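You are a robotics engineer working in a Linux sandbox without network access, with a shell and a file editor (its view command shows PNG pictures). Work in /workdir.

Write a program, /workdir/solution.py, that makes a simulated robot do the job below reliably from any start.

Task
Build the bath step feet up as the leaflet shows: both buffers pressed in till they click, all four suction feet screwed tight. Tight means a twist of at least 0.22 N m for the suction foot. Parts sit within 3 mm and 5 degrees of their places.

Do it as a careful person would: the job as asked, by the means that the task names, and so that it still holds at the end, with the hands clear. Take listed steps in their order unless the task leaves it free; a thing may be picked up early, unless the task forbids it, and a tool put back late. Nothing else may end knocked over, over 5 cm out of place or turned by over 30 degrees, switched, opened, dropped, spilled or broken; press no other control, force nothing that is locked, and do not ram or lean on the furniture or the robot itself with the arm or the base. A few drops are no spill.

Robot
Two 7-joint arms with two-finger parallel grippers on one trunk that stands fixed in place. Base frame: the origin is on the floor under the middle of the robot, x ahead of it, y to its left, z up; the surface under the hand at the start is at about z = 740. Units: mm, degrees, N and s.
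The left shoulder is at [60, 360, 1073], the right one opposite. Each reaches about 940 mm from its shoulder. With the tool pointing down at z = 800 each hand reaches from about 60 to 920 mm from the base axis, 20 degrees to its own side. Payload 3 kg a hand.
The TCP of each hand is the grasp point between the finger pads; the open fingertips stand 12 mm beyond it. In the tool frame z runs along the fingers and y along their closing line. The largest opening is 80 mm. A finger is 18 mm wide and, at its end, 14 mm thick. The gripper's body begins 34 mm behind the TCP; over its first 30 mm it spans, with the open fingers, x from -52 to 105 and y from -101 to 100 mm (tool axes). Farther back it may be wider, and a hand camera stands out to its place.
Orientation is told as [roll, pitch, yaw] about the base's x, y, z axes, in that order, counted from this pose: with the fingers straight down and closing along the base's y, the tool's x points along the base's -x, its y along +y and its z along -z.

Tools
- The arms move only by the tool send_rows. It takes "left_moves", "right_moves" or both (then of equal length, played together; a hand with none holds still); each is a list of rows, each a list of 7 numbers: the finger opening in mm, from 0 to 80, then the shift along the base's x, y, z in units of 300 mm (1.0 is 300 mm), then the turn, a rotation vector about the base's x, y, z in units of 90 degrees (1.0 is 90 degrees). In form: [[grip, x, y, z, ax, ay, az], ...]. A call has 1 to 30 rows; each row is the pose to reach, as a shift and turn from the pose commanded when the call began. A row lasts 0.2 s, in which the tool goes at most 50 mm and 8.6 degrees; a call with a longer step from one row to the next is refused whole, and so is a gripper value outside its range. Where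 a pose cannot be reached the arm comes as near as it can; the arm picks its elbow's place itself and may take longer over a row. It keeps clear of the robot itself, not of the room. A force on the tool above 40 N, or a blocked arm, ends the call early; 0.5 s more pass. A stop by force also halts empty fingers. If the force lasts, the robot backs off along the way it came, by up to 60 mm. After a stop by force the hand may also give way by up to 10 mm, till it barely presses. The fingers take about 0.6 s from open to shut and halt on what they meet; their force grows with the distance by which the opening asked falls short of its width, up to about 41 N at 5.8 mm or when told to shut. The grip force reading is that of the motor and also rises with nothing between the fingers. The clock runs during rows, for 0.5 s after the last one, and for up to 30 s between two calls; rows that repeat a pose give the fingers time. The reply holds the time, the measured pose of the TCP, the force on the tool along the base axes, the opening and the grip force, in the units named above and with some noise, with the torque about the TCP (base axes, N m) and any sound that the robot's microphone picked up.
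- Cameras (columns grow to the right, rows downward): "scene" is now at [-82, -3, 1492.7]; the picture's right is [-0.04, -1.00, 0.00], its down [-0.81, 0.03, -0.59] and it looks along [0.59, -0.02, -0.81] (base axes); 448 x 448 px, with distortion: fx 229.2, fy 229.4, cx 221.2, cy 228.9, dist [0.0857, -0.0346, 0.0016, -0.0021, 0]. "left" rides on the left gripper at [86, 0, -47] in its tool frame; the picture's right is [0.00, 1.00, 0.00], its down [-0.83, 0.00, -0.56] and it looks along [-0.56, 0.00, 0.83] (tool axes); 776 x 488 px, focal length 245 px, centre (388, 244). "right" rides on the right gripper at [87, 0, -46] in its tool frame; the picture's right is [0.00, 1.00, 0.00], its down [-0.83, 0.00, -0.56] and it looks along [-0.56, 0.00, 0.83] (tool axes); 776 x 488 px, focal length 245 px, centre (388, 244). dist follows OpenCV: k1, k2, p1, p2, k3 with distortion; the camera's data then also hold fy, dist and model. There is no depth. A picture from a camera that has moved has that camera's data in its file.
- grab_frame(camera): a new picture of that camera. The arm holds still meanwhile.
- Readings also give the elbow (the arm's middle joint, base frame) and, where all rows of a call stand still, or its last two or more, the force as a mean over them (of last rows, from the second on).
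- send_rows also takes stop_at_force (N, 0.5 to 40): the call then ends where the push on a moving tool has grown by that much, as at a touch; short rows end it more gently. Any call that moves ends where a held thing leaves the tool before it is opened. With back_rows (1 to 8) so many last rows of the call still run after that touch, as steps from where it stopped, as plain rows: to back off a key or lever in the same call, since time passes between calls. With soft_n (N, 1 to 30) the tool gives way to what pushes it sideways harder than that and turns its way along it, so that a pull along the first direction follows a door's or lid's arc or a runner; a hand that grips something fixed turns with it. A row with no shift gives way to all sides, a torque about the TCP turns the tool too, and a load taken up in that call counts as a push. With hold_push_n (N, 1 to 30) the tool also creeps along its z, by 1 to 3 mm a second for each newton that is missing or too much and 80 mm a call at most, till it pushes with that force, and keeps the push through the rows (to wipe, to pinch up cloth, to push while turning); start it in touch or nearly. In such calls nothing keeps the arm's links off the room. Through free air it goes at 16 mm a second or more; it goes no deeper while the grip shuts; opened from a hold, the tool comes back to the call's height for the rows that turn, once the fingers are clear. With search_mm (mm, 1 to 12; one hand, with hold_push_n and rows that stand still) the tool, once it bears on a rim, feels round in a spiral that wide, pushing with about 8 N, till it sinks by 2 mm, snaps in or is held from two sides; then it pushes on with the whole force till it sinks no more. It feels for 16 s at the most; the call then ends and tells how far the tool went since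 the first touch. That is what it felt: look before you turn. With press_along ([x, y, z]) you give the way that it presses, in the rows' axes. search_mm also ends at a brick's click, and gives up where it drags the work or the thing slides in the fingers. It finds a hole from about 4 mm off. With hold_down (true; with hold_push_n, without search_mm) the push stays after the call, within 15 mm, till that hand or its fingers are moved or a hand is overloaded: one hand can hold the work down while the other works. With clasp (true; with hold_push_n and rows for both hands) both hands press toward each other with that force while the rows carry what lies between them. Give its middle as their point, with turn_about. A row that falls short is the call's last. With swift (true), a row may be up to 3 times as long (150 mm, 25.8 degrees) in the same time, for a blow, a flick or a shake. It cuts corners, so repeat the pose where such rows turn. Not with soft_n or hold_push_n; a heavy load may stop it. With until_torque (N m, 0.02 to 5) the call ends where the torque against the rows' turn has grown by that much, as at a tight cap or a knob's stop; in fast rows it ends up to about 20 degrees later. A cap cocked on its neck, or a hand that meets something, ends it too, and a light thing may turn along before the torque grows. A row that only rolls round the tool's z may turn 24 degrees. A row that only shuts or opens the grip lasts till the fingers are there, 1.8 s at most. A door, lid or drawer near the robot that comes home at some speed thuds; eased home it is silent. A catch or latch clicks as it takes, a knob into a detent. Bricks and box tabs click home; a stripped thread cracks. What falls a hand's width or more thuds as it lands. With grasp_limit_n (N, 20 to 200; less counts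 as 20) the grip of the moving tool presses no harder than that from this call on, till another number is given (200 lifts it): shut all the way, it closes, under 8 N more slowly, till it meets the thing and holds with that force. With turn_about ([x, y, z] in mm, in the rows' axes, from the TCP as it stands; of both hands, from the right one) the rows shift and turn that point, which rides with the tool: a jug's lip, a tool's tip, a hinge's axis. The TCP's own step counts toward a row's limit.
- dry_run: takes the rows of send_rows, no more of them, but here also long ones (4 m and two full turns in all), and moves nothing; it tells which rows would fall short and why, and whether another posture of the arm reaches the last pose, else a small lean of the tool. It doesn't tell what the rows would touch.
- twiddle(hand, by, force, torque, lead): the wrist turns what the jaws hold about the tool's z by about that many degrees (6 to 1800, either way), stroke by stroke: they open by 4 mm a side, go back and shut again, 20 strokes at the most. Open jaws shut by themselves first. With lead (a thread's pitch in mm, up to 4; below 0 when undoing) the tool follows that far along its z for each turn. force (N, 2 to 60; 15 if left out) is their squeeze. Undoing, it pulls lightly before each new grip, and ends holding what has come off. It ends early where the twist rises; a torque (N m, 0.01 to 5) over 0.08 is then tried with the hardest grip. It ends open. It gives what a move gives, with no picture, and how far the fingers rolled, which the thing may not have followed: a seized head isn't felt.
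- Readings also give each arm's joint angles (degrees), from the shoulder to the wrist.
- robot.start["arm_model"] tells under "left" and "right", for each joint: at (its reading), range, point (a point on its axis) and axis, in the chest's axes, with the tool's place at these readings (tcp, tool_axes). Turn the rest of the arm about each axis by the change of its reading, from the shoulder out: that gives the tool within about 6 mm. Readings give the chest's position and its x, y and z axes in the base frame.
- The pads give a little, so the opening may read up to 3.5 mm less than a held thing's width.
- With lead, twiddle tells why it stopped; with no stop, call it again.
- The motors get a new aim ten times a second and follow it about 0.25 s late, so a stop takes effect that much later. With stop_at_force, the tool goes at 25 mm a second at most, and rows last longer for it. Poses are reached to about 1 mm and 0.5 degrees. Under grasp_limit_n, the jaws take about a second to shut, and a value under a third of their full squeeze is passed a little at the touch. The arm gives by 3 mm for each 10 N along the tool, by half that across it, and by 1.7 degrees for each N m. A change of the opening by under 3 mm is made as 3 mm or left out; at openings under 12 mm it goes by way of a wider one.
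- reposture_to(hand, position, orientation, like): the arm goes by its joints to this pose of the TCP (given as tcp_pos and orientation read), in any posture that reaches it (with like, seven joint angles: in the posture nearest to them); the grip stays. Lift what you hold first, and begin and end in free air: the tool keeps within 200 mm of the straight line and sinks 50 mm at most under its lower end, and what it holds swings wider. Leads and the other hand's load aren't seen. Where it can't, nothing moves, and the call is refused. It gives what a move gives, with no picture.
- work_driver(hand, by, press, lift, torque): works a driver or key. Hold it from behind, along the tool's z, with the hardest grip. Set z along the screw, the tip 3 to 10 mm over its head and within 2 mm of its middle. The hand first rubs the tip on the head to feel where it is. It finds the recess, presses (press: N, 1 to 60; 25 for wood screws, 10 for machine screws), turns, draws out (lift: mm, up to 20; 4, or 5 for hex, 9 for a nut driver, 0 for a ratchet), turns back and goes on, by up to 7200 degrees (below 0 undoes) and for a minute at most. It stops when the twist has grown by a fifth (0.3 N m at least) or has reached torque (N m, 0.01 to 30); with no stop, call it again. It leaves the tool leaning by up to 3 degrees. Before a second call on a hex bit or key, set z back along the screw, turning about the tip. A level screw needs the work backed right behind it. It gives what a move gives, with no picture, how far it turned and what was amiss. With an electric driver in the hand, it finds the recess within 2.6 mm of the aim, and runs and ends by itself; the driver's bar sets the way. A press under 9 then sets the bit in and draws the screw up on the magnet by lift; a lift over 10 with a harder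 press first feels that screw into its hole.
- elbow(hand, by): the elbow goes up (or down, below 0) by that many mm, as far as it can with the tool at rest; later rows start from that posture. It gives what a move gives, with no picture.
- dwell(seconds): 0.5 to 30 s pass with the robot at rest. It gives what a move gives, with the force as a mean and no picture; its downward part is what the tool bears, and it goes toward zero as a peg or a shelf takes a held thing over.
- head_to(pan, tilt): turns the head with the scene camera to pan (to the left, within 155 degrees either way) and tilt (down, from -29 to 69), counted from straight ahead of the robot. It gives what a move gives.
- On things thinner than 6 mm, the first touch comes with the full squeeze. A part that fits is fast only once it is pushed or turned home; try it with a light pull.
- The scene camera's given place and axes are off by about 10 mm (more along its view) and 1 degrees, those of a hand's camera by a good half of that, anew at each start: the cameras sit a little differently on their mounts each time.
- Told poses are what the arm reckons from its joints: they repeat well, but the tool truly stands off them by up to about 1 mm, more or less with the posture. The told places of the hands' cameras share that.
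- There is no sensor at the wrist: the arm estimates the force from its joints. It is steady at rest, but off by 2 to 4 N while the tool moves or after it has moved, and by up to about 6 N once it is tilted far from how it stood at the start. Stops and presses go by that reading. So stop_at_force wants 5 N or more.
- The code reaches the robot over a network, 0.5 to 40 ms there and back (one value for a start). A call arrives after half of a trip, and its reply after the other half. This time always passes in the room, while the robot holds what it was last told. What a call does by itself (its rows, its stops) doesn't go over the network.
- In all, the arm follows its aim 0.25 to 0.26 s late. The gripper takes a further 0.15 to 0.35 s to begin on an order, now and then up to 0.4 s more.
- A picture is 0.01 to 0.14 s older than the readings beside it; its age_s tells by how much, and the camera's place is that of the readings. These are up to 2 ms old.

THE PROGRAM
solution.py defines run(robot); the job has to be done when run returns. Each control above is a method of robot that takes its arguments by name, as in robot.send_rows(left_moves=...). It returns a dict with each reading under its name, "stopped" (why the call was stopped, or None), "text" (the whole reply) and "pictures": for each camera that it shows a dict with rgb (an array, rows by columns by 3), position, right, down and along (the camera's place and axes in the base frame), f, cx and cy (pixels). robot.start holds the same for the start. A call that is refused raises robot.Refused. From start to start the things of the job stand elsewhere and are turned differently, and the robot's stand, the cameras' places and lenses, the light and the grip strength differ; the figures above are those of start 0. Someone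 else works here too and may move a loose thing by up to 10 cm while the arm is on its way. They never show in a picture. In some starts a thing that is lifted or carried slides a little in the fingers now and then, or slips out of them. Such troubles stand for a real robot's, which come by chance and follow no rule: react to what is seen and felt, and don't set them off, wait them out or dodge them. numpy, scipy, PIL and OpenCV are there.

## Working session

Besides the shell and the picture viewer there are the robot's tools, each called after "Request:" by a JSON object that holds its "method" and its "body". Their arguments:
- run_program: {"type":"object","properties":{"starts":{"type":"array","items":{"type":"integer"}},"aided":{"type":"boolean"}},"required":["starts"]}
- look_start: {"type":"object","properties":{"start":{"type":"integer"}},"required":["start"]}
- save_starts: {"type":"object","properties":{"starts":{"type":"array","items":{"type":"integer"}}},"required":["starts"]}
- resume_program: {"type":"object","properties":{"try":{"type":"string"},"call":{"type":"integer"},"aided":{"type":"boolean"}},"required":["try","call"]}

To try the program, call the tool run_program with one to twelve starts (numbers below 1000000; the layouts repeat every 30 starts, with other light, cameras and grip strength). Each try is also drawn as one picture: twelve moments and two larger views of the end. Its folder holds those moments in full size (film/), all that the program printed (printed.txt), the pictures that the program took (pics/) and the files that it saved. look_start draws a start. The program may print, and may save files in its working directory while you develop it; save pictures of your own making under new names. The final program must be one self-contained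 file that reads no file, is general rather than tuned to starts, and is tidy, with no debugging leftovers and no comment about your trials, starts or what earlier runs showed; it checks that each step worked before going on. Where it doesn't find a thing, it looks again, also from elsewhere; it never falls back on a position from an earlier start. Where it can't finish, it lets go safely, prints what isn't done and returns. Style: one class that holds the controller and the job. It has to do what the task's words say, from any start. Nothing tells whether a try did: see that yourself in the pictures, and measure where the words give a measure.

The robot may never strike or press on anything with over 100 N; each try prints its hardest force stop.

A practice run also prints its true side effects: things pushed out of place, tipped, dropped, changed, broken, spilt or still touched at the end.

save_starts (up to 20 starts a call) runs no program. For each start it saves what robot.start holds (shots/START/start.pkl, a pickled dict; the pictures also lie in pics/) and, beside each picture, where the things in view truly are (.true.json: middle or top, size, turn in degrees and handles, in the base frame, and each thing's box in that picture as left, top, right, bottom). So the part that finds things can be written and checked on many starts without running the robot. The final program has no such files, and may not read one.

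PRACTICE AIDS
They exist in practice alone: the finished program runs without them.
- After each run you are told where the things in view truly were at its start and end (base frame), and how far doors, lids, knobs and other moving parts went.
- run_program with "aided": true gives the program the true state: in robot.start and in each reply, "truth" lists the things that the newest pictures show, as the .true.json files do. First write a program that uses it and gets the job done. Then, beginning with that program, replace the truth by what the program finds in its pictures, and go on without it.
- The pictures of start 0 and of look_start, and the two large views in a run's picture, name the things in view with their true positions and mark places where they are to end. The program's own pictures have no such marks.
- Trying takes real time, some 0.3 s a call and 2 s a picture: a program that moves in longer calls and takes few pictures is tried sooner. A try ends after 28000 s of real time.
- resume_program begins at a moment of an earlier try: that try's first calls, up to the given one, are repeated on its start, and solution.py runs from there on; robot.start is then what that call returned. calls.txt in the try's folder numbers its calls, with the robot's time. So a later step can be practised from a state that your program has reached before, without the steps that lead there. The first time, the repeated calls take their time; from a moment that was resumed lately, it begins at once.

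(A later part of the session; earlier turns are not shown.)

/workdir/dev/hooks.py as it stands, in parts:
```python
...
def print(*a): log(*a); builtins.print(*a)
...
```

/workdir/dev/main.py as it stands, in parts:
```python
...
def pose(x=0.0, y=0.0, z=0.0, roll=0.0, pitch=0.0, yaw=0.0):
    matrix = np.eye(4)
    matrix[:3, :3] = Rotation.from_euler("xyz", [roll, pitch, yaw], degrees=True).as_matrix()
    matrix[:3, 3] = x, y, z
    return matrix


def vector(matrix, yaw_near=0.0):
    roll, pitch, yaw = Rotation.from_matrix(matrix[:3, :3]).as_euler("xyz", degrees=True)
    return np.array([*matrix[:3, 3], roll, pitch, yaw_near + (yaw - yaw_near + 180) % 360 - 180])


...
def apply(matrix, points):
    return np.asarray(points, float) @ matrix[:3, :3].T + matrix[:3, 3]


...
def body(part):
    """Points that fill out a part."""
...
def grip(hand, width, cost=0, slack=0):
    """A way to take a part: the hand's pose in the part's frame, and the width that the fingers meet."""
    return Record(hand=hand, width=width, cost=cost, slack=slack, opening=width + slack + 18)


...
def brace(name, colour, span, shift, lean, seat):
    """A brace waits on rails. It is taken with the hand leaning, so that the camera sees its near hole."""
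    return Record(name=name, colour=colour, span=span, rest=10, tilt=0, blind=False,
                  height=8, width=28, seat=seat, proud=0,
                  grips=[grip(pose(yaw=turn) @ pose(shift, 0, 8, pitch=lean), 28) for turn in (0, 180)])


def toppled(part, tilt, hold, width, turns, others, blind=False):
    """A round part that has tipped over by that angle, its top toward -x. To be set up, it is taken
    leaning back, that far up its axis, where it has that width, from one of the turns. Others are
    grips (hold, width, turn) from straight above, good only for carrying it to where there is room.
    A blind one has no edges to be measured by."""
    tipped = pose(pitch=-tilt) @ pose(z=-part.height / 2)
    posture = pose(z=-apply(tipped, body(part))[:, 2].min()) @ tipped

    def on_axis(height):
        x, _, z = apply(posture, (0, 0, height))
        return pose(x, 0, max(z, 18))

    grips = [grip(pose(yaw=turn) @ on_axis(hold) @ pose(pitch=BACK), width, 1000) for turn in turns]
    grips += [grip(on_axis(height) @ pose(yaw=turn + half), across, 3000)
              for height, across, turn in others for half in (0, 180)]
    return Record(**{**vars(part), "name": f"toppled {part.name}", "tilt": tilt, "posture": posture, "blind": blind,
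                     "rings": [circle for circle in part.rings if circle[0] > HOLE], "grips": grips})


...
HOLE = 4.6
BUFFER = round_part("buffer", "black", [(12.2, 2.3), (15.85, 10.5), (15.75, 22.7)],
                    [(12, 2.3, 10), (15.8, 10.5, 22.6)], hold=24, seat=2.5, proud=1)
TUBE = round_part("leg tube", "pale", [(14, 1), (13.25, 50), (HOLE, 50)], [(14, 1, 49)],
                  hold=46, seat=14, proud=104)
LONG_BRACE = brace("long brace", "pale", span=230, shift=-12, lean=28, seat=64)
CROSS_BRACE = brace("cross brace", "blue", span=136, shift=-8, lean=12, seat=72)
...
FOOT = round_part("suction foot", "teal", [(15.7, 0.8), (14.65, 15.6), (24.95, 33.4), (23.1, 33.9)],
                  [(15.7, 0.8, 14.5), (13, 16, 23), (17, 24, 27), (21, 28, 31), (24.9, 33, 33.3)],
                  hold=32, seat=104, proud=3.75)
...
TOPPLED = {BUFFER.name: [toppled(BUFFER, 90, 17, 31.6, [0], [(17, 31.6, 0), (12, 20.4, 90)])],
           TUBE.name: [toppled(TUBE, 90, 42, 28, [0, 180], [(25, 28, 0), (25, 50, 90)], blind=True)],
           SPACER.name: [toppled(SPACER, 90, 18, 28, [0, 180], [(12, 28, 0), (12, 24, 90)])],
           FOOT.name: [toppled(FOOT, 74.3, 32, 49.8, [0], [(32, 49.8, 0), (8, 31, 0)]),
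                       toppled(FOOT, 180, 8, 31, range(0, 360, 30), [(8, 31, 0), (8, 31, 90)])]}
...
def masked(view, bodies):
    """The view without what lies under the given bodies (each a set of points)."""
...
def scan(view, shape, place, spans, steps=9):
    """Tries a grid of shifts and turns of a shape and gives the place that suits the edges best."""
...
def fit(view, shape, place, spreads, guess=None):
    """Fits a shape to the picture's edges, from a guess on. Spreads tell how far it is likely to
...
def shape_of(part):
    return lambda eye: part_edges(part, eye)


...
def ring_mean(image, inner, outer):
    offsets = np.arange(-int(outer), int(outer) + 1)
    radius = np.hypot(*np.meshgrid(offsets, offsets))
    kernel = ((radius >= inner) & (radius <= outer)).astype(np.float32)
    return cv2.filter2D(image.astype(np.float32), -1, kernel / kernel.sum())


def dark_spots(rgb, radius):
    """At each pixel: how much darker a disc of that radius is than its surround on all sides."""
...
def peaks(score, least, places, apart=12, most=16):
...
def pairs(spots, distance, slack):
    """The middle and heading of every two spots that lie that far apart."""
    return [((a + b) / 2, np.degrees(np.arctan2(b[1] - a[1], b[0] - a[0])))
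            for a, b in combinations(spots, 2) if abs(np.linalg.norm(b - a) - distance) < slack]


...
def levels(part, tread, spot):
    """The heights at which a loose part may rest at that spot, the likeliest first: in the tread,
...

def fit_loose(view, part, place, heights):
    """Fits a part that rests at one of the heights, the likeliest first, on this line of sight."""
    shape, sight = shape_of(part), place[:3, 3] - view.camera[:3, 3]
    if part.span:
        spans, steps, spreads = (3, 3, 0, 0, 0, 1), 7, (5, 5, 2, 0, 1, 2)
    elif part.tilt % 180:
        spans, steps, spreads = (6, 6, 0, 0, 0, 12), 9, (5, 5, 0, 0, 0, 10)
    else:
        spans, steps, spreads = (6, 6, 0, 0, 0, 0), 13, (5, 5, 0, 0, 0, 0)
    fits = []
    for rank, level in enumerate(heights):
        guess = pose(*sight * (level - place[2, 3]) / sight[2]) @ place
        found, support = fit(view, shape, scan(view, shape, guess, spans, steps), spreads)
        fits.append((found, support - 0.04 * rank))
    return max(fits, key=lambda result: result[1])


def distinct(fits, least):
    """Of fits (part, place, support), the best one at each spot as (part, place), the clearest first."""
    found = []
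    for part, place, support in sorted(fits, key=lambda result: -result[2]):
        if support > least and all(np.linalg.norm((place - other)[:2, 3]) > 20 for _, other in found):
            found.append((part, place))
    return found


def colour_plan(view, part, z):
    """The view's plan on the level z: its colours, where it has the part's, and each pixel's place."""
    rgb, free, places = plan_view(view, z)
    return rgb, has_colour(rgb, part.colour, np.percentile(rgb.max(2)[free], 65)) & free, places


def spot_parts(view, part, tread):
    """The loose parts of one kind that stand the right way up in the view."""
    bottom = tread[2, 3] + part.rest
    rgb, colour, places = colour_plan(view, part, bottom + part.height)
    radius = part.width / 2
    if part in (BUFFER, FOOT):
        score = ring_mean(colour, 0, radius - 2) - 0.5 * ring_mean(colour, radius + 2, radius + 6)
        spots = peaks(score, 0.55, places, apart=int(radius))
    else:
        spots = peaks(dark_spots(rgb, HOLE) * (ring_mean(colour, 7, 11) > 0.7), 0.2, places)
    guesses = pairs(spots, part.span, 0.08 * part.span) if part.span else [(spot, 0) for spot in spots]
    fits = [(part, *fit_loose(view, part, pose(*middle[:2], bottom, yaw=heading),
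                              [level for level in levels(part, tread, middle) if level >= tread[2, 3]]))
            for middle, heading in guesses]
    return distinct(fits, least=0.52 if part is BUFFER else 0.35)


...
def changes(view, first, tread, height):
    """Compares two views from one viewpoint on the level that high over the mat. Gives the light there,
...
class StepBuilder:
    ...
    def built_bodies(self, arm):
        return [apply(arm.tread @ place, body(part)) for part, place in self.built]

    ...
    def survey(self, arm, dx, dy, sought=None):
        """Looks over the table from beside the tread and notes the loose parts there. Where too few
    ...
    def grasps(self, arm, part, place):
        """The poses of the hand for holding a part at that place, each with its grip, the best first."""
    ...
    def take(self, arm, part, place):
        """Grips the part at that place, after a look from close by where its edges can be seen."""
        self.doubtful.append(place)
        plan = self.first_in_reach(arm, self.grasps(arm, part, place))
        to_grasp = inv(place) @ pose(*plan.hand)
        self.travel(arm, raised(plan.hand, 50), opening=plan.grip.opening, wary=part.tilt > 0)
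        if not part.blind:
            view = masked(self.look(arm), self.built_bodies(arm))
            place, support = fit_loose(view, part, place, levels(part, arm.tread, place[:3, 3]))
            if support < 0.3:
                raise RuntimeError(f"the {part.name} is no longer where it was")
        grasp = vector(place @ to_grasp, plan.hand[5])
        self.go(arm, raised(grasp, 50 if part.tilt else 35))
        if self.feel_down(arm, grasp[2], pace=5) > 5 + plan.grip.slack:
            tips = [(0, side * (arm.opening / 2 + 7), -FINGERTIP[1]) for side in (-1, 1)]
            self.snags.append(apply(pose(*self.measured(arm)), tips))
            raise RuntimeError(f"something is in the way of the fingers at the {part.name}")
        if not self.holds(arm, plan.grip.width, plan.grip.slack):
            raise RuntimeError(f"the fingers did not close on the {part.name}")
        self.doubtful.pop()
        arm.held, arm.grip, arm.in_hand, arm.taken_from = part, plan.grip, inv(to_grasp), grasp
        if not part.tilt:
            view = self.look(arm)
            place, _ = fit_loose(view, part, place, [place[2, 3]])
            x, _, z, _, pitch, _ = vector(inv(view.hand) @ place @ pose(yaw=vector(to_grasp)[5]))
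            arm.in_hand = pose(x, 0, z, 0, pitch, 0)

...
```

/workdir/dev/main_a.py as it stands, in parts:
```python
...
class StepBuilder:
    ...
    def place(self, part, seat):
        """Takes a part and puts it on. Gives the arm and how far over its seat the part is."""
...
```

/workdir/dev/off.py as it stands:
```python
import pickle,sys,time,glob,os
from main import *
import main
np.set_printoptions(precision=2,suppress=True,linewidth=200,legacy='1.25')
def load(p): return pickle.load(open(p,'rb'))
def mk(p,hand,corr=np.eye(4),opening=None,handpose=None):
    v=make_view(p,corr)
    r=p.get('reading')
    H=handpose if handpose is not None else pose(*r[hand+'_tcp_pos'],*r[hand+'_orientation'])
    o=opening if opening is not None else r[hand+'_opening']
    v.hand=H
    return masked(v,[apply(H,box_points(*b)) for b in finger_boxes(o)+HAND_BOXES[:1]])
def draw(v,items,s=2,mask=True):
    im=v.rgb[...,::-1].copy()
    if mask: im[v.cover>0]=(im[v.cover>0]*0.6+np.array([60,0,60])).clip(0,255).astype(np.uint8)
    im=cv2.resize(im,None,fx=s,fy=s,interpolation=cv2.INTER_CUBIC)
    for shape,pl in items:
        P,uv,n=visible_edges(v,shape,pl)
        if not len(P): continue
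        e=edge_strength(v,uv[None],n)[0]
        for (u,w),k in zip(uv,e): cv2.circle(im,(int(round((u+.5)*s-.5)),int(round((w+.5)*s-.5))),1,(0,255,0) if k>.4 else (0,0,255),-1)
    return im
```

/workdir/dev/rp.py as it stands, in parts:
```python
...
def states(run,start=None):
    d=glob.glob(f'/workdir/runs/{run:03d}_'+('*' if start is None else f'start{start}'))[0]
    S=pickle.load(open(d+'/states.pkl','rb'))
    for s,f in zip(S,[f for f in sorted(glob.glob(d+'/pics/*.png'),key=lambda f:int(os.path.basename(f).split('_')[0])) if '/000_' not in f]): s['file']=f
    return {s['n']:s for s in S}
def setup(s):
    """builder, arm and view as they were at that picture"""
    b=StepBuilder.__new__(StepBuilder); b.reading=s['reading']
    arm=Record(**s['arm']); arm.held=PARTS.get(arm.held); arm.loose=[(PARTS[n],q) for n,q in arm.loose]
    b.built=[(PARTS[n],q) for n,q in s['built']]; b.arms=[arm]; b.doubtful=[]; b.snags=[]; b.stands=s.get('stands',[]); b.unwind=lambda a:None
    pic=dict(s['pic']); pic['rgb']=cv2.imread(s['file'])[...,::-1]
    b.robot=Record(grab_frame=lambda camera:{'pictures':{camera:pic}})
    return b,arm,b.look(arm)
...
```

```bash
cd /workdir/dev; python - <<'E'
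s=open('main.py').read()
def rep(a,b):
    global s
    assert s.count(a)==1,(s.count(a),a); s=s.replace(a,b)
rep('''    grips += [grip(on_axis(height) @ pose(yaw=turn + half), across, 3000)
              for height, across, turn in others for half in (0, 180)]
''','''    grips += [grip(on_axis(height) @ pose(yaw=turn + half), across, 3000 + 30 * rank, slack=8 * bool(turn % 90))
              for rank, (height, across, turn) in enumerate(others) for half in (0, 180)]
''')
rep('''           TUBE.name: [toppled(TUBE, 90, 42, 28, [0, 180], [(25, 28, 0), (25, 50, 90)], blind=True)],
''','''           TUBE.name: [toppled(TUBE, 90, 42, 28, [0, 180],
                               [*product((25, 14, 36), [28], (0, -25, 25)), (25, 50, 90)], blind=True)],
''')
open('main.py','w').write(s)
E
cat > t39.py <<'E'
from rp import *
import main
ims=[]
for st in (61,62,63,65,68,69):
    L=[s for s in states(23,st).values() if s['who'].startswith('survey')]
    for s in L[-5:-1]:
        b,arm,v=setup(s); part=LONG_BRACE; mat=arm.tread[2,3]
        T=[(t['centre'],t['yaw'],t['tilt']) for t in s['truth'] if t['name']=='long brace']
        rgb,colour,places=colour_plan(v,part,mat+18)
        spots=peaks(dark_spots(rgb,HOLE)*(ring_mean(colour,7,11)>0.7),0.2,places)
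        print(st,arm.aim[:2].round(),T)
        out=[]
        for middle,heading in pairs(spots,230,0.14*230):
            p0=pose(*middle[:2],mat+10,yaw=heading); t=time.time()
            pl,sup=fit_loose(v,part,p0,[mat+10,mat]); sight=p0[:3,3]+[0,0,8]-v.camera[:3,3]; F=[]
            for h,pitch in product((12,20,28),(-6,0,6)):
                g=pose(*sight*(h-10)/sight[2])@p0@pose(pitch=pitch)
                F.append(fit(v,shape_of(part),scan(v,shape_of(part),g,(9,6,0,0,0,2),7),(5,5,8,10,4,2)))
            q,s2=max(F,key=lambda r:r[1])
            if max(sup,s2)>0.3: print('    ',f'{sup:.2f}',vector(pl).round(),f'{s2:.2f}',vector(q@pose(z=4)).round(),f'{time.time()-t:.1f}s')
E
python t39.py
```

```text
61 [500. -25.] [([605.0, 216.0, 778.0], 66.0, 166), ([594.0, 302.0, 766.0], 1.0, 0)]
     0.67 [594. 303. 761.   0.  -0.   0.] 0.68 [595. 305. 763.   1.  -1.  -0.] 0.2s
     0.30 [635. 209. 763.  -0.  -1.  52.] 0.36 [636. 209. 767.  -7.  -1.  52.] 0.2s
     0.49 [608. 219. 767.   0.   1.  66.] 0.76 [603. 215. 780. -14.   1.  66.] 0.2s
     0.34 [615. 236. 766.   0.   1.  67.] 0.76 [603. 215. 780. -14.   1.  66.] 0.2s
     0.23 [ 606.  234.  762.    0.    0. -118.] 0.34 [ 601.  219.  776.   16.    1. -116.] 0.2s
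     0.27 [475. -47. 761.   0.  -0.  90.] 0.48 [472. -25. 785. -10.   7.  89.] 0.2s
61 [530. 245.] [([605.0, 216.0, 778.0], 66.0, 166), ([594.0, 302.0, 766.0], 1.0, 0)]
     0.15 [576. 235. 761.   0.  -0.  44.] 0.32 [562. 236. 782.   3.  -2.  46.] 0.2s
     0.34 [520.  39. 761.   0.   1. -72.] 0.35 [519.  42. 767.   6.   3. -72.] 0.2s
     0.43 [613. 219. 765.  -0.   1.  66.] 0.74 [605. 214. 776. -26.  -1.  67.] 0.2s
     0.14 [631. 201. 763.   0.  -0.  53.] 0.31 [622. 207. 783.   4.  -1.  54.] 0.2s
     0.67 [594. 302. 761.   0.  -0.   0.] 0.70 [594. 302. 765.   6.  -0.   0.] 0.2s
61 [470. 335.] [([605.0, 216.0, 778.0], 66.0, 166), ([594.0, 302.0, 766.0], 1.0, 0)]
     0.17 [578. 229. 763.   0.  -0.  46.] 0.33 [561. 236. 786.   4.  -2.  49.] 0.2s
     0.21 [526.  38. 762.   0.   0. -71.] 0.34 [526.  37. 767.  12.   5. -71.] 0.2s
     0.42 [616. 214. 764.  -0.   0.  66.] 0.65 [604. 216. 778. -15.   1.  66.] 0.2s
     0.67 [594. 301. 761.   0.  -0.   1.] 0.68 [594. 301. 765.  -4.  -0.   1.] 0.2s
61 [600. 135.] [([605.0, 216.0, 778.0], 66.0, 166), ([594.0, 302.0, 766.0], 1.0, 0)]
     0.54 [608. 224. 767.   0.   2.  66.] 0.77 [604. 217. 778. -13.   0.  66.] 0.2s
     0.23 [630. 201. 764.   0.  -2.  52.] 0.30 [628. 203. 775.   8.  -3.  53.] 0.2s
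     0.27 [623. 245. 752.   0.   1.  34.] 0.37 [620. 243. 767.   2.   5.  35.] 0.2s
     0.68 [594. 302. 761.  -0.  -0.   0.] 0.68 [594. 303. 765.   1.  -0.   0.] 0.2s
62 [501. -24.] [([617.0, 208.0, 779.0], 25.0, 10), ([595.0, 288.0, 766.0], 0.0, 0)]
     0.17 [689. 194. 762.   0.  -0.  55.] 0.32 [685. 186. 765.   2.  -6.  56.] 0.2s
     0.23 [610. 220. 761.  -0.  -1.  33.] 0.61 [620. 216. 765.  16.  -5.  27.] 0.3s
     0.71 [597. 288. 762.   0.  -0.  -0.] 0.71 [598. 292. 763.   1.  -1.  -1.] 0.2s
     0.32 [630. 199. 763.   0.  -2.  47.] 0.29 [625. 193. 774.  -5.  -0.  47.] 0.2s
     0.19 [ 569.  222.  761.    0.   -0. -154.] 0.39 [ 556.  206.  784.  -25.   -0. -150.] 0.2s
     0.23 [ 656.  230.  762.    0.    0. -148.] 0.36 [ 646.  220.  782.  -17.   -1. -149.] 0.2s
     0.15 [458. -40. 762.   0.  -0.  90.] 0.49 [444. -45. 787.  -3.  -1.  90.] 0.2s
62 [531. 246.] [([617.0, 208.0, 779.0], 25.0, 10), ([595.0, 288.0, 766.0], 0.0, 0)]
     0.77 [597. 289. 761.   0.  -0.  -0.] 0.80 [596. 289. 766.   6.  -0.  -0.] 0.2s
     0.30 [613. 220. 760.   0.  -1.  31.] 0.35 [611. 224. 763.   9.  -4.  34.] 0.2s
     0.47 [ 650.  213.  759.    0.    2. -158.] 0.67 [ 642.  209.  760.   17.    9. -156.] 0.2s
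     0.25 [640. 263. 763.   0.   1. 176.] 0.42 [ 631.  258.  787.   -8.   -5. -180.] 0.2s
62 [471. 336.] [([617.0, 208.0, 779.0], 25.0, 10), ([595.0, 288.0, 766.0], 0.0, 0)]
     0.76 [596. 288. 761.  -0.  -0.  -0.] 0.77 [596. 288. 766.  -5.  -0.  -0.] 0.2s
     0.35 [609. 226. 764.   0.  -1.  33.] 0.38 [608. 228. 768.  13.  -1.  32.] 0.2s
     0.16 [644. 259. 762.   0.  -0. 174.] 0.40 [635. 260. 768.  12.  -4. 179.] 0.2s
     0.23 [ 668.  199.  748.    0.   -0. -162.] 0.57 [ 628.  209.  776.   -2.    7. -158.] 0.2s
     0.30 [ 654.  216.  761.    0.    1. -166.] 0.38 [ 640.  220.  784.    3.   -7. -169.] 0.2s
     0.30 [ 657.  217.  761.    0.   -1. -167.] 0.45 [ 646.  223.  785.    3.   -7. -169.] 0.2s
     0.23 [ 619.  236.  761.    0.    0. -153.] 0.35 [ 604.  233.  777.  -10.   -3. -151.] 0.2s
     0.19 [539.  49. 762.  -0.   0. -89.] 0.35 [530.  47. 767.  26.  -0. -90.] 0.2s
     0.19 [538.  65. 760.   0.   0. -87.] 0.33 [530.  67. 768.  25.   1. -90.] 0.2s
62 [601. 136.] [([617.0, 208.0, 779.0], 25.0, 10), ([595.0, 288.0, 766.0], 0.0, 0)]
     0.71 [597. 289. 761.   0.  -0.  -0.] 0.71 [597. 290. 765.   1.  -1.  -1.] 0.2s
     0.25 [610. 225. 759.   0.  -0.  34.] 0.38 [611. 224. 766.   3.  -3.  33.] 0.2s
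     0.47 [633. 215. 765.  -0.  -0.  25.] 0.80 [619. 208. 779.   2.  -9.  25.] 0.2s
63 [501. -25.] [([636.0, 181.0, 780.0], 35.0, 180), ([602.0, 127.0, 803.0], 23.0, 82)]
     0.18 [648. 178. 763.   0.  -2.  42.] 0.37 [646. 172. 767.  -1.  -6.  41.] 0.1s
     0.19 [482. -23. 761.   0.  -0. -85.] 0.46 [476. -32. 769.   8.   8. -89.] 0.2s
63 [531. 245.] [([636.0, 181.0, 780.0], 35.0, 180), ([602.0, 127.0, 803.0], 23.0, 82)]
     0.22 [606. 111. 762.   0.  -1.  32.] 0.48 [603. 122. 788. -34.  10.  28.] 0.3s
     0.24 [604. 206. 761.   0.   1. -21.] 0.30 [605. 209. 773.   6.  -2. -20.] 0.2s
     0.52 [645. 182. 770.   0.   2.  34.] 0.64 [637. 179. 778.  -2.  -1.  36.] 0.2s
     0.23 [ 669.  181.  761.    0.   -0. -140.] 0.57 [ 683.  186.  749.   29.    5. -142.] 0.2s
     0.23 [630. 102. 762.   0.   0.  45.] 0.30 [614. 100. 772.   3.  -6.  43.] 0.2s
63 [471. 335.] [([636.0, 181.0, 780.0], 35.0, 180), ([602.0, 127.0, 803.0], 23.0, 82)]
     0.27 [605.  95. 764.  -0.  -1.  36.] 0.31 [600. 110. 781.  -3.  -2.  37.] 0.2s
     0.57 [648. 179. 768.   0.   1.  34.] 0.71 [636. 179. 779.  -2.  -0.  36.] 0.2s
63 [601. 135.] [([636.0, 181.0, 780.0], 35.0, 180), ([602.0, 127.0, 803.0], 23.0, 82)]
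     0.31 [598. 163. 762.   0.  -0.  58.] 0.30 [598. 162. 766.  -5.  -0.  58.] 0.2s
     0.63 [643. 185. 770.   0.   2.  35.] 0.76 [637. 181. 781.  -2.   1.  35.] 0.2s
65 [500. -24.] [([563.0, 216.0, 766.0], 30.0, 8), ([595.0, 287.0, 766.0], 0.0, 0)]
     0.34 [566. 219. 764.  -0.   1.  33.] 0.66 [566. 229. 752.  24.  -5.  29.] 0.2s
     0.66 [595. 289. 762.  -0.   0.   0.] 0.67 [596. 291. 764.   1.  -1.  -1.] 0.2s
65 [530. 246.] [([563.0, 216.0, 766.0], 30.0, 8), ([595.0, 287.0, 766.0], 0.0, 0)]
     0.19 [653.  60. 762.   0.  -1. -46.] 0.30 [649.  63. 766.  -1.  -6. -46.] 0.2s
     0.70 [595. 288. 761.   0.  -0.  -0.] 0.72 [595. 288. 765.   4.  -0.  -0.] 0.2s
     0.63 [564. 216. 760.  -0.  -5.  30.] 0.69 [565. 209. 744. -15.  -4.  30.] 0.2s
     0.23 [624. -28. 762.   0.   1. -90.] 0.41 [598.   1. 797.  29.   9. -85.] 0.2s
65 [470. 336.] [([563.0, 216.0, 766.0], 30.0, 8), ([595.0, 287.0, 766.0], 0.0, 0)]
     0.70 [595. 288. 760.  -0.  -0.  -0.] 0.73 [595. 287. 764.  -7.  -0.   0.] 0.2s
     0.17 [479. 164. 763.  -0.  -1. -91.] 0.30 [477. 172. 769.  -8.  -5. -92.] 0.2s
     0.60 [564. 216. 760.   0.  -4.  30.] 0.74 [563. 216. 765.   6.  -4.  30.] 0.2s
65 [600. 136.] [([563.0, 216.0, 766.0], 30.0, 8), ([595.0, 287.0, 766.0], 0.0, 0)]
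     0.69 [595. 289. 761.   0.  -0.  -0.] 0.69 [595. 289. 765.   1.  -0.  -0.] 0.2s
     0.23 [499. -36. 764.   0.   0. -92.] 0.35 [503. -35. 774.  -1.  -1. -90.] 0.2s
     0.21 [621. -40. 762.   0.  -0.  93.] 0.41 [612. -34. 774. -16.  -9.  93.] 0.3s
68 [500. -25.] [([652.0, 169.0, 777.0], -50.0, 163), ([595.0, 287.0, 766.0], 0.0, 0)]
     0.69 [593. 288. 761.   0.  -0.   0.] 0.69 [593. 290. 763.   1.  -1.  -0.] 0.2s
     0.28 [475. 170. 764.  -0.  -0. -91.] 0.32 [472. 159. 785.   6.  -4. -91.] 0.3s
     0.23 [725. 186. 752.  -0.  -1. -87.] 0.32 [716. 182. 769.   8.  -1. -90.] 0.3s
     0.40 [655. 187. 766.   0.  -0. -59.] 0.46 [639. 167. 788.  -8.  -2. -61.] 0.3s
     0.27 [644. 188. 761.   0.  -0. -66.] 0.44 [636. 177. 781.   1.  -3. -63.] 0.3s
     0.32 [475. -41. 761.   0.   1.  91.] 0.47 [472. -38. 783.  -9.   5.  90.] 0.3s
68 [530. 245.] [([652.0, 169.0, 777.0], -50.0, 163), ([595.0, 287.0, 766.0], 0.0, 0)]
     0.74 [595. 287. 761.  -0.  -0.   0.] 0.77 [595. 287. 766.   6.  -0.   0.] 0.3s
     0.41 [668. 166. 753.  -0.  -0. -54.] 0.56 [662. 168. 763.  23.   4. -52.] 0.3s
     0.22 [626. -29. 763.   0.  -1.  91.] 0.49 [616. -24. 770. -29.  -1.  91.] 0.2s
68 [470. 335.] [([652.0, 169.0, 777.0], -50.0, 163), ([595.0, 287.0, 766.0], 0.0, 0)]
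     0.74 [596. 287. 761.   0.  -0.   0.] 0.76 [596. 287. 766.  -5.  -0.   0.] 0.3s
     0.28 [721. 183. 763.   0.   2. -87.] 0.31 [722. 183. 766.   5.   2. -87.] 0.2s
     0.42 [660. 170. 761.   0.   0. -54.] 0.55 [667. 162. 764.  22.   6. -51.] 0.2s
     0.34 [ 576.  137.  762.    0.   -1. -105.] 0.34 [ 577.  136.  764.   -4.   -1. -105.] 0.3s
68 [600. 135.] [([652.0, 169.0, 777.0], -50.0, 163), ([595.0, 287.0, 766.0], 0.0, 0)]
     0.18 [644. 212. 755.   0.   1.  52.] 0.30 [644. 209. 766.  -6.   7.  49.] 0.2s
     0.68 [594. 287. 762.  -0.  -0.   0.] 0.68 [594. 287. 765.   1.  -0.   0.] 0.3s
     0.18 [484. 162. 761.  -0.  -0. -90.] 0.34 [478. 153. 772.  -6.  -6. -89.] 0.2s
     0.44 [652. 177. 763.   0.  -1. -55.] 0.69 [652. 170. 775. -13.   6. -51.] 0.3s
     0.33 [ 613.   89.  761.    0.   -0. -180.] 0.36 [ 609.   89.  763.    6.    3. -179.] 0.2s
69 [499. -24.] [([607.0, 257.0, 779.0], 23.0, 6), ([595.0, 287.0, 766.0], 0.0, 0)]
     0.27 [596. 299. 761.  -0.  -1.   3.] 0.32 [594. 288. 775.  -5.  -1.   4.] 0.3s
     0.54 [595. 288. 761.   0.   0.  -0.] 0.55 [597. 292. 762.   2.  -1.  -2.] 0.3s
     0.64 [614. 271. 762.   0.  -0.  21.] 0.67 [610. 262. 774.  -4.   2.  22.] 0.3s
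     0.24 [619. 272. 751.   0.   1.  17.] 0.30 [611. 245. 773.  -7.   4.  16.] 0.2s
     0.19 [594. 231. 761.   0.  -0.  24.] 0.31 [594. 234. 765.  -0.   6.  25.] 0.2s
69 [529. 246.] [([607.0, 257.0, 779.0], 23.0, 6), ([595.0, 287.0, 766.0], 0.0, 0)]
     0.21 [610. -60. 761.  -0.   0. -84.] 0.32 [610. -70. 758.   1.   5. -84.] 0.3s
     0.25 [602. 294. 763.   0.  -0.   4.] 0.56 [594. 286. 771.   6.  -2.  -1.] 0.3s
     0.70 [606. 256. 771.   0.   2.  23.] 0.76 [605. 257. 779.  -8.   3.  22.] 0.3s
     0.23 [621. -29. 761.   0.  -1.  90.] 0.42 [598.  -7. 790. -29.  -8.  94.] 0.3s
69 [469. 336.] [([607.0, 257.0, 779.0], 23.0, 6), ([595.0, 287.0, 766.0], 0.0, 0)]
     0.31 [595. 290. 761.   0.  -2.   2.] 0.57 [594. 287. 769.  -7.  -3.   0.] 0.3s
     0.48 [ 615.  248.  759.    0.    2. -155.] 0.64 [ 617.  246.  759.   30.    4. -154.] 0.2s
69 [599. 136.] [([607.0, 257.0, 779.0], 23.0, 6), ([595.0, 287.0, 766.0], 0.0, 0)]
     0.26 [602. 295. 763.   0.   0.   5.] 0.35 [596. 291. 776.  -8.   1.   5.] 0.2s
     0.54 [594. 288. 761.   0.  -0.  -0.] 0.54 [594. 289. 764.   1.  -1.  -1.] 0.2s
     0.14 [481. 164. 761.  -0.   0. -89.] 0.35 [482. 172. 779.  -4.  -5. -89.] 0.2s
     0.61 [607. 261. 768.   0.   1.  22.] 0.73 [606. 258. 777.  -4.   2.  22.] 0.2s
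     0.31 [606. 257. 763.   0.   3.  20.] 0.68 [606. 259. 774.  -1.   1.  22.] 0.2s
```

```bash
cd /workdir/dev; grep -h "^\* take ('long\|^\* take ('cross" ../runs/024_*/log.txt | sed 's/.*take (//; s/array//g' | awk -F'\\(\\[' '{print substr($1,1,8), $4}' | sed 's/\]).*//' | tr '\n' ';'; python - <<'E'
s=open('main.py').read()
def rep(a,b):
    global s
    assert s.count(a)==1,(s.count(a),a); s=s.replace(a,b)
i=s.index('def fit_loose('); j=s.index('def distinct(')
s=s[:i]+'''def fit_loose(view, part, place, heights):
    """Fits a part that rests at one of the heights, the likeliest first, on this line of sight.
    A brace that suits them only halfway may lie aslant on other things."""
    shape, sight = shape_of(part), place[:3, 3] - view.camera[:3, 3]
    if part.span:
        spans, steps, spreads = (3, 3, 0, 0, 0, 1), 7, (5, 5, 2, 0, 1, 2)
    elif part.tilt % 180:
        spans, steps, spreads = (6, 6, 0, 0, 0, 12), 9, (5, 5, 0, 0, 0, 10)
    else:
        spans, steps, spreads = (6, 6, 0, 0, 0, 0), 13, (5, 5, 0, 0, 0, 0)
    fits = []
    for rank, level in enumerate(heights):
        guess = pose(*sight * (level - place[2, 3]) / sight[2]) @ place
        found, support = fit(view, shape, scan(view, shape, guess, spans, steps), spreads)
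        fits.append((found, support - 0.04 * rank))
    if part.span and 0.25 < max(support for _, support in fits) < 0.65:
        for rise, roll, pitch in product((2, 10, 18), (-12, 0, 12), (-6, 0, 6)):
            middle = place[:3, 3] + sight * (heights[0] + rise - place[2, 3]) / sight[2]
            guess = scan(view, shape, pose(*middle, roll, pitch, vector(place)[5]), (9, 6, 0, 0, 0, 2), 7)
            found, support = fit(view, shape, guess, (5, 5, 3, 3, 3, 2))
            fits.append((found, support - 0.08))
    return max(fits, key=lambda result: result[1])


'''+s[j:]
rep("pairs(spots, part.span, 0.08 * part.span)","pairs(spots, part.span, 0.11 * part.span)")
rep("least=0.52 if part is BUFFER else 0.35)","least=0.52 if part is BUFFER or part.span else 0.35)")
rep("fit_loose(view, part, place, levels(part, arm.tread, place[:3, 3]))","fit_loose(view, part, place, levels(part, arm.tread, place[:3, 3]) + [place[2, 3]])")
rep('''    """A brace waits on rails. It is taken with the hand leaning, so that the camera sees its near hole."""''',
'''    """A brace waits on rails. It is taken with the hand leaning, so that the camera sees its near hole,
    and off its middle only where something is in the way."""''')
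rep('''                  grips=[grip(pose(yaw=turn) @ pose(shift, 0, 8, pitch=lean), 28) for turn in (0, 180)])''',
'''                  grips=[grip(pose(yaw=turn) @ pose(shift - aside, 0, 8, pitch=lean), 28, cost=1000 * bool(aside))
                         for turn in (0, 180) for aside in (0, span / 8)])''')
open('main.py','w').write(s)
E
cat > t40.py <<'E'
from rp import *
import main
rec=[]; d0=main.distinct
def spy(f,least):
    r=d0(f,least); rec.extend([(p,q,x) for p,q,x in f if p.span and any(q is o for _,o in r)]); return r
main.distinct=spy
for st in (61,62,63,65,68,69):
    L=[s for s in states(23,st).values() if s['who'].startswith('survey')]
    print(st,[(t['centre'],t['yaw'],t['tilt']) for t in L[-4]['truth'] if t['name']=='long brace'])
    for s in L[-5:-1]:
        b,arm,v=setup(s); b.travel=lambda *a,**k:None; rec.clear(); t=time.time(); b.survey(arm,0,0)
        print('   ',arm.aim[:2].round(),f'{time.time()-t:.1f}s',*[f"{vector(q@pose(z=4)).round()} {x:.2f} c{b.grasps(arm,p,q)[0].cost:.0f} |" for p,q,x in rec if p is LONG_BRACE])
for st in (15,16,17,18,19,70):
    out=[]
    for s in [s for s in states(24,st).values() if s['who'].startswith('survey') and len(s['built']) in (0,7,9)][-5:]:
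        b,arm,v=setup(s); b.travel=lambda *a,**k:None; rec.clear(); t=time.time(); b.survey(arm,0,0)
        out.append(f'{time.time()-t:.1f}s '+' '.join(f"{p.name[0]}{x:.2f}/{q[2,3]:.0f}" for p,q,x in rec))
    print(st,' | '.join(out))
E
python t40.py
```

```text
'long br 0.85, 0.62, 0.34, 0.73;'long br 0.85, 0.63, 0.32, 0.75;'cross b 0.74, 0.46, 0.23, 0.6 ;'cross b 0.72, 0.45, 0.23, 0.6 ;'long br 0.86, 0.64, 0.36, 0.81;'long br 0.87, 0.64, 0.37, 0.82;'cross b 0.73, 0.48, 0.22, 0.62;'cross b 0.73, 0.48, 0.22, 0.61;'long br 0.85, 0.62, 0.33, 0.79;'long br 0.86, 0.63, 0.33, 0.8 ;'cross b 0.76, 0.3 , 0.25, 0.56;'cross b 0.74, 0.48, 0.25, 0.64;'long br 0.85, 0.62, 0.34, 0.75;'long br 0.85, 0.63, 0.33, 0.75;'cross b 0.76, 0.49, 0.23, 0.65;'cross b 0.74, 0.51, 0.22, 0.64;'long br 0.85, 0.62, 0.34, 0.77;'long br 0.85, 0.61, 0.31, 0.78;'cross b 0.74, 0.42, 0.22, 0.58;'cross b 0.73, 0.44, 0.23, 0.59;'long br 0.87, 0.34, 0.33, 0.76;'long br 0.85, 0.61, 0.33, 0.77;'cross b 0.72, 0.5 , 0.22, 0.59;'cross b 0.73, 0.45, 0.25, 0.58;61 [([605.0, 216.0, 778.0], 66.0, 166), ([594.0, 302.0, 766.0], 1.0, 0)]Traceback (most recent call last):
  File "/workdir/dev/t40.py", line 11, in <module>
    b,arm,v=setup(s); b.travel=lambda *a,**k:None; rec.clear(); t=time.time(); b.survey(arm,0,0)
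                                                                               ~~~~~~~~^^^^^^^^^
  File "/workdir/dev/main.py", line 844, in survey
    first = arm.first_views.setdefault((dx, dy), view)
            ^^^^^^^^^^^^^^^
AttributeError: 'types.SimpleNamespace' object has no attribute 'first_views'
```

```bash
cd /workdir/dev; sed -i "s/    arm=Record(\*\*s\['arm'\]); /    arm=Record(**s['arm']); arm.first_views={}; /" rp.py; python t40.py
```

```text
61 [([605.0, 216.0, 778.0], 66.0, 166), ([594.0, 302.0, 766.0], 1.0, 0)]
    [500. -25.] 4.1s [594. 303. 765.   0.  -0.   0.] 0.67 c289 | [603. 215. 779. -14.   1.  66.] 0.68 c38 |
    [530. 245.] 3.9s [605. 214. 776. -23.  -2.  67.] 0.65 c264 | [594. 302. 765.   0.  -0.   0.] 0.67 c1091 |
    [470. 335.] 3.3s [604. 216. 778. -15.   0.  66.] 0.57 c58 | [594. 301. 765.   0.  -0.   1.] 0.67 c271 |
    [600. 135.] 4.1s [604. 217. 778.  -8.   1.  66.] 0.69 c33 | [594. 302. 765.  -0.  -0.   0.] 0.68 c236 |
62 [([617.0, 208.0, 779.0], 25.0, 10), ([595.0, 288.0, 766.0], 0.0, 0)]
    [501. -24.] 3.3s [597. 288. 766.   0.  -0.  -0.] 0.71 c0 |
    [531. 246.] 4.3s [597. 289. 765.   0.  -0.  -0.] 0.77 c0 | [ 641.  209.  762.   15.    8. -156.] 0.60 c5801 |
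    [471. 336.] 5.7s [596. 288. 765.  -0.  -0.  -0.] 0.76 c1 |
    [601. 136.] 3.3s [597. 289. 765.   0.  -0.  -0.] 0.71 c0 |
63 [([636.0, 181.0, 780.0], 35.0, 180), ([602.0, 127.0, 803.0], 23.0, 82)]
    [501. -25.] 3.0s
    [531. 245.] 3.2s [637. 180. 779.  -2.  -0.  35.] 0.56 c86 |
    [471. 335.] 2.4s [636. 180. 780.  -2.  -0.  35.] 0.63 c77 |
    [601. 135.] 4.0s [636. 180. 780.  -1.   0.  35.] 0.68 c69 |
65 [([563.0, 216.0, 766.0], 30.0, 8), ([595.0, 287.0, 766.0], 0.0, 0)]
    [500. -24.] 3.1s [563. 226. 753.  24.  -2.  31.] 0.54 c6823 | [595. 289. 766.  -0.   0.   0.] 0.66 c1156 |
    [530. 246.] 3.4s [595. 288. 765.   0.  -0.  -0.] 0.70 c1246 | [563. 216. 764.  -0.  -5.  30.] 0.63 c322 |
    [470. 336.] 2.5s [595. 288. 764.  -0.  -0.  -0.] 0.70 c1305 | [563. 216. 765.   6.  -4.  30.] 0.66 c439 |
    [600. 136.] 2.1s [595. 289. 765.   0.  -0.  -0.] 0.69 c37 |
68 [([652.0, 169.0, 777.0], -50.0, 163), ([595.0, 287.0, 766.0], 0.0, 0)]
    [500. -25.] 4.6s [593. 288. 765.   0.  -0.   0.] 0.69 c5650 | [649. 173. 777. -14.   5. -54.] 0.58 c6640 |
    [530. 245.] 3.4s [595. 287. 765.  -0.  -0.   0.] 0.74 c5652 | [655. 169. 774. -13.   7. -50.] 0.56 c7104 |
    [470. 335.] 6.1s [596. 287. 765.   0.  -0.   0.] 0.74 c5 |
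    [600. 135.] 4.1s [594. 287. 766.  -0.  -0.   0.] 0.68 c5625 | [652. 170. 776. -14.   7. -50.] 0.61 c6912 |
69 [([607.0, 257.0, 779.0], 23.0, 6), ([595.0, 287.0, 766.0], 0.0, 0)]
    [499. -24.] 5.0s [595. 288. 765.   0.   0.  -0.] 0.54 c5733 | [614. 271. 766.   0.  -0.  21.] 0.64 c6749 |
    [529. 246.] 2.8s [606. 256. 775.   0.   2.  23.] 0.70 c1007 |
    [469. 336.] 2.9s [ 616.  247.  760.   26.    4. -154.] 0.56 c1005 |
    [599. 136.] 5.1s [594. 288. 765.   0.  -0.  -0.] 0.54 c5699 | [606. 258. 777.  -4.   2.  22.] 0.65 c5855 |
15 2.2s c0.73/761 c0.64/762 | 4.2s l0.76/761 l0.67/762 | 2.2s c0.73/760 c0.63/762 | 1.0s l0.78/761 | 0.7s c0.74/761
16 2.1s c0.68/761 c0.61/762 | 4.5s l0.79/763 l0.68/763 | 2.2s c0.73/761 c0.62/761 | 0.9s l0.78/762 | 0.7s c0.73/761
17 2.0s c0.72/761 c0.63/762 | 4.5s l0.80/761 l0.65/762 | 1.9s c0.71/761 c0.62/762 | 0.8s l0.79/761 | 0.6s c0.71/761
18 2.2s c0.72/760 c0.65/761 | 4.3s l0.79/761 l0.66/762 | 2.0s c0.70/760 c0.64/761 | 0.9s l0.79/761 | 0.7s c0.72/760
19 2.1s c0.71/761 c0.60/762 | 4.1s l0.78/760 l0.67/761 | 2.2s c0.71/761 c0.61/762 | 0.9s l0.77/761 | 0.7s c0.72/761
70 2.0s c0.74/760 c0.63/762 | 4.0s l0.78/760 l0.65/761 | 2.0s c0.73/760 c0.63/761 | 1.1s l0.78/760 | 0.6s c0.74/760
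```

```bash
cd /workdir/dev; python - <<'E'
s=open('main.py').read()
def rep(a,b):
    global s
    assert s.count(a)==1,(s.count(a),a); s=s.replace(a,b)
rep("fits.append((found, support - 0.08))","fits.append((found, support - 0.05 - abs(vector(found)[3]) / 250))")
open('main.py','w').write(s)
E
cat > t41.py <<'E'
from rp import *
for run,st in [(22,s) for s in range(38,50)]+[(20,s) for s in (0,1,4,5,9,12)]:
    L=[s for s in states(run,st).values() if s['who'].startswith('survey') and len(s['built'])<2]
    firsts={}; seen=set()
    for s in L:
        b,arm,v=setup(s); key=(arm.name,tuple(np.round((arm.aim[:2]-arm.tread[:2,3])/10)))
        v=masked(v,b.built_bodies(arm))
        if key not in firsts: firsts[key]=v; continue
        T=[(t['centre'],t['tilt']) for t in s['truth'] or [] if 'buffer' in t['name']]
        k2=(key,str(T))
        if k2 in seen: continue
        seen.add(k2)
        for part in (CROSS_BRACE,FOOT,BUFFER):
            v=masked(v,[apply(pl,body(part)) for _,pl in spot_parts(v,part,arm.tread)])
        _,colour,places=colour_plan(v,BUFFER,arm.tread[2,3]+16); plan=changes(v,firsts[key],arm.tread,16); out=[]
        for c in (colour&plan.free,colour&(plan.new>0.5)):
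            patches=ring_mean(c,0,12)-0.5*ring_mean(c,22,26)+0.1*ring_mean(c,0,30)
            out.append([(int(p[0]),int(p[1]),round(p[3],2)) for p in peaks(patches,0.45,np.dstack([places,patches]),apart=30,most=3)])
        if out[0] or out[1]: print(st,s['n'],key[0][0],[t for t in T if t[1]>8],*out)
E
python t41.py
```

```text
38 27 r [] [(558, -93, 0.99), (558, -4, 0.95), (469, -203, 0.84)] [(675, -413, 0.49)]
39 27 r [] [(559, -5, 0.87), (559, -93, 0.86), (599, -411, 0.85)] []
39 97 l [] [(482, 177, 1.02), (481, 251, 1.0), (653, 320, 0.91)] []
40 27 r [] [(558, -93, 1.01), (558, -4, 0.97), (472, -203, 0.84)] []
41 27 r [] [(558, -4, 0.86), (473, -204, 0.82), (559, -93, 0.81)] []
42 27 r [] [(557, -5, 0.8), (601, -410, 0.79), (642, -203, 0.75)] []
43 27 r [] [(599, -411, 0.88), (472, -204, 0.82), (641, -203, 0.78)] []
43 104 l [] [(482, 255, 1.0), (482, 178, 0.99), (553, 250, 0.8)] []
43 170 r [] [(666, -308, 0.97), (639, -205, 0.92), (675, -412, 0.68)] []
43 203 l [] [(514, 316, 0.89), (639, 115, 0.88), (509, 374, 0.69)] []
43 206 r [] [(647, -170, 0.79), (622, 96, 0.75), (559, -3, 0.74)] []
44 27 r [] [(642, -203, 0.75), (478, -203, 0.72), (601, -411, 0.71)] []
45 27 r [] [(557, -93, 0.91), (556, -4, 0.88), (469, -203, 0.81)] []
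45 77 l [] [(481, 181, 1.0), (560, 5, 0.99), (482, 257, 0.99)] []
45 131 r [] [(671, -313, 0.97), (636, -204, 0.84), (647, -155, 0.81)] []
45 152 l [] [(559, 6, 0.94), (639, 116, 0.91), (515, 314, 0.89)] []
45 155 r [] [(668, -311, 1.02), (557, -4, 0.94), (645, -185, 0.77)] []
46 27 r [] [(559, -93, 1.01), (559, -4, 0.98), (649, 87, 0.83)] []
47 27 r [] [(559, -93, 0.99), (559, -5, 0.95), (600, -410, 0.86)] [(676, -412, 0.53)]
48 27 r [] [(558, -93, 0.99), (557, -4, 0.97), (470, -203, 0.8)] []
49 27 r [] [(601, -411, 0.81), (640, -203, 0.77), (560, -3, 0.75)] []
0 26 l [] [(483, 176, 1.02), (482, 253, 1.01), (552, 249, 0.89)] []
0 128 r [] [(559, -6, 0.91), (473, -204, 0.83), (559, -94, 0.8)] []
4 51 r [] [(668, -248, 1.01), (559, -4, 0.9), (559, -93, 0.86)] [(660, -252, 0.97)]
5 26 l [] [(481, 253, 1.01), (482, 178, 0.94), (558, -84, 0.9)] []
5 128 r [] [(598, -409, 0.85), (638, -202, 0.8), (478, -201, 0.79)] []
9 26 l [] [(481, 177, 0.92), (480, 251, 0.9), (549, 245, 0.89)] []
9 125 r [] [(558, -91, 0.96), (558, -2, 0.96), (469, -201, 0.83)] []
12 55 r [] [(664, -250, 0.98), (558, -94, 0.98), (558, -6, 0.92)] [(659, -248, 1.03), (585, -269, 0.56), (490, -408, 0.48)]
```

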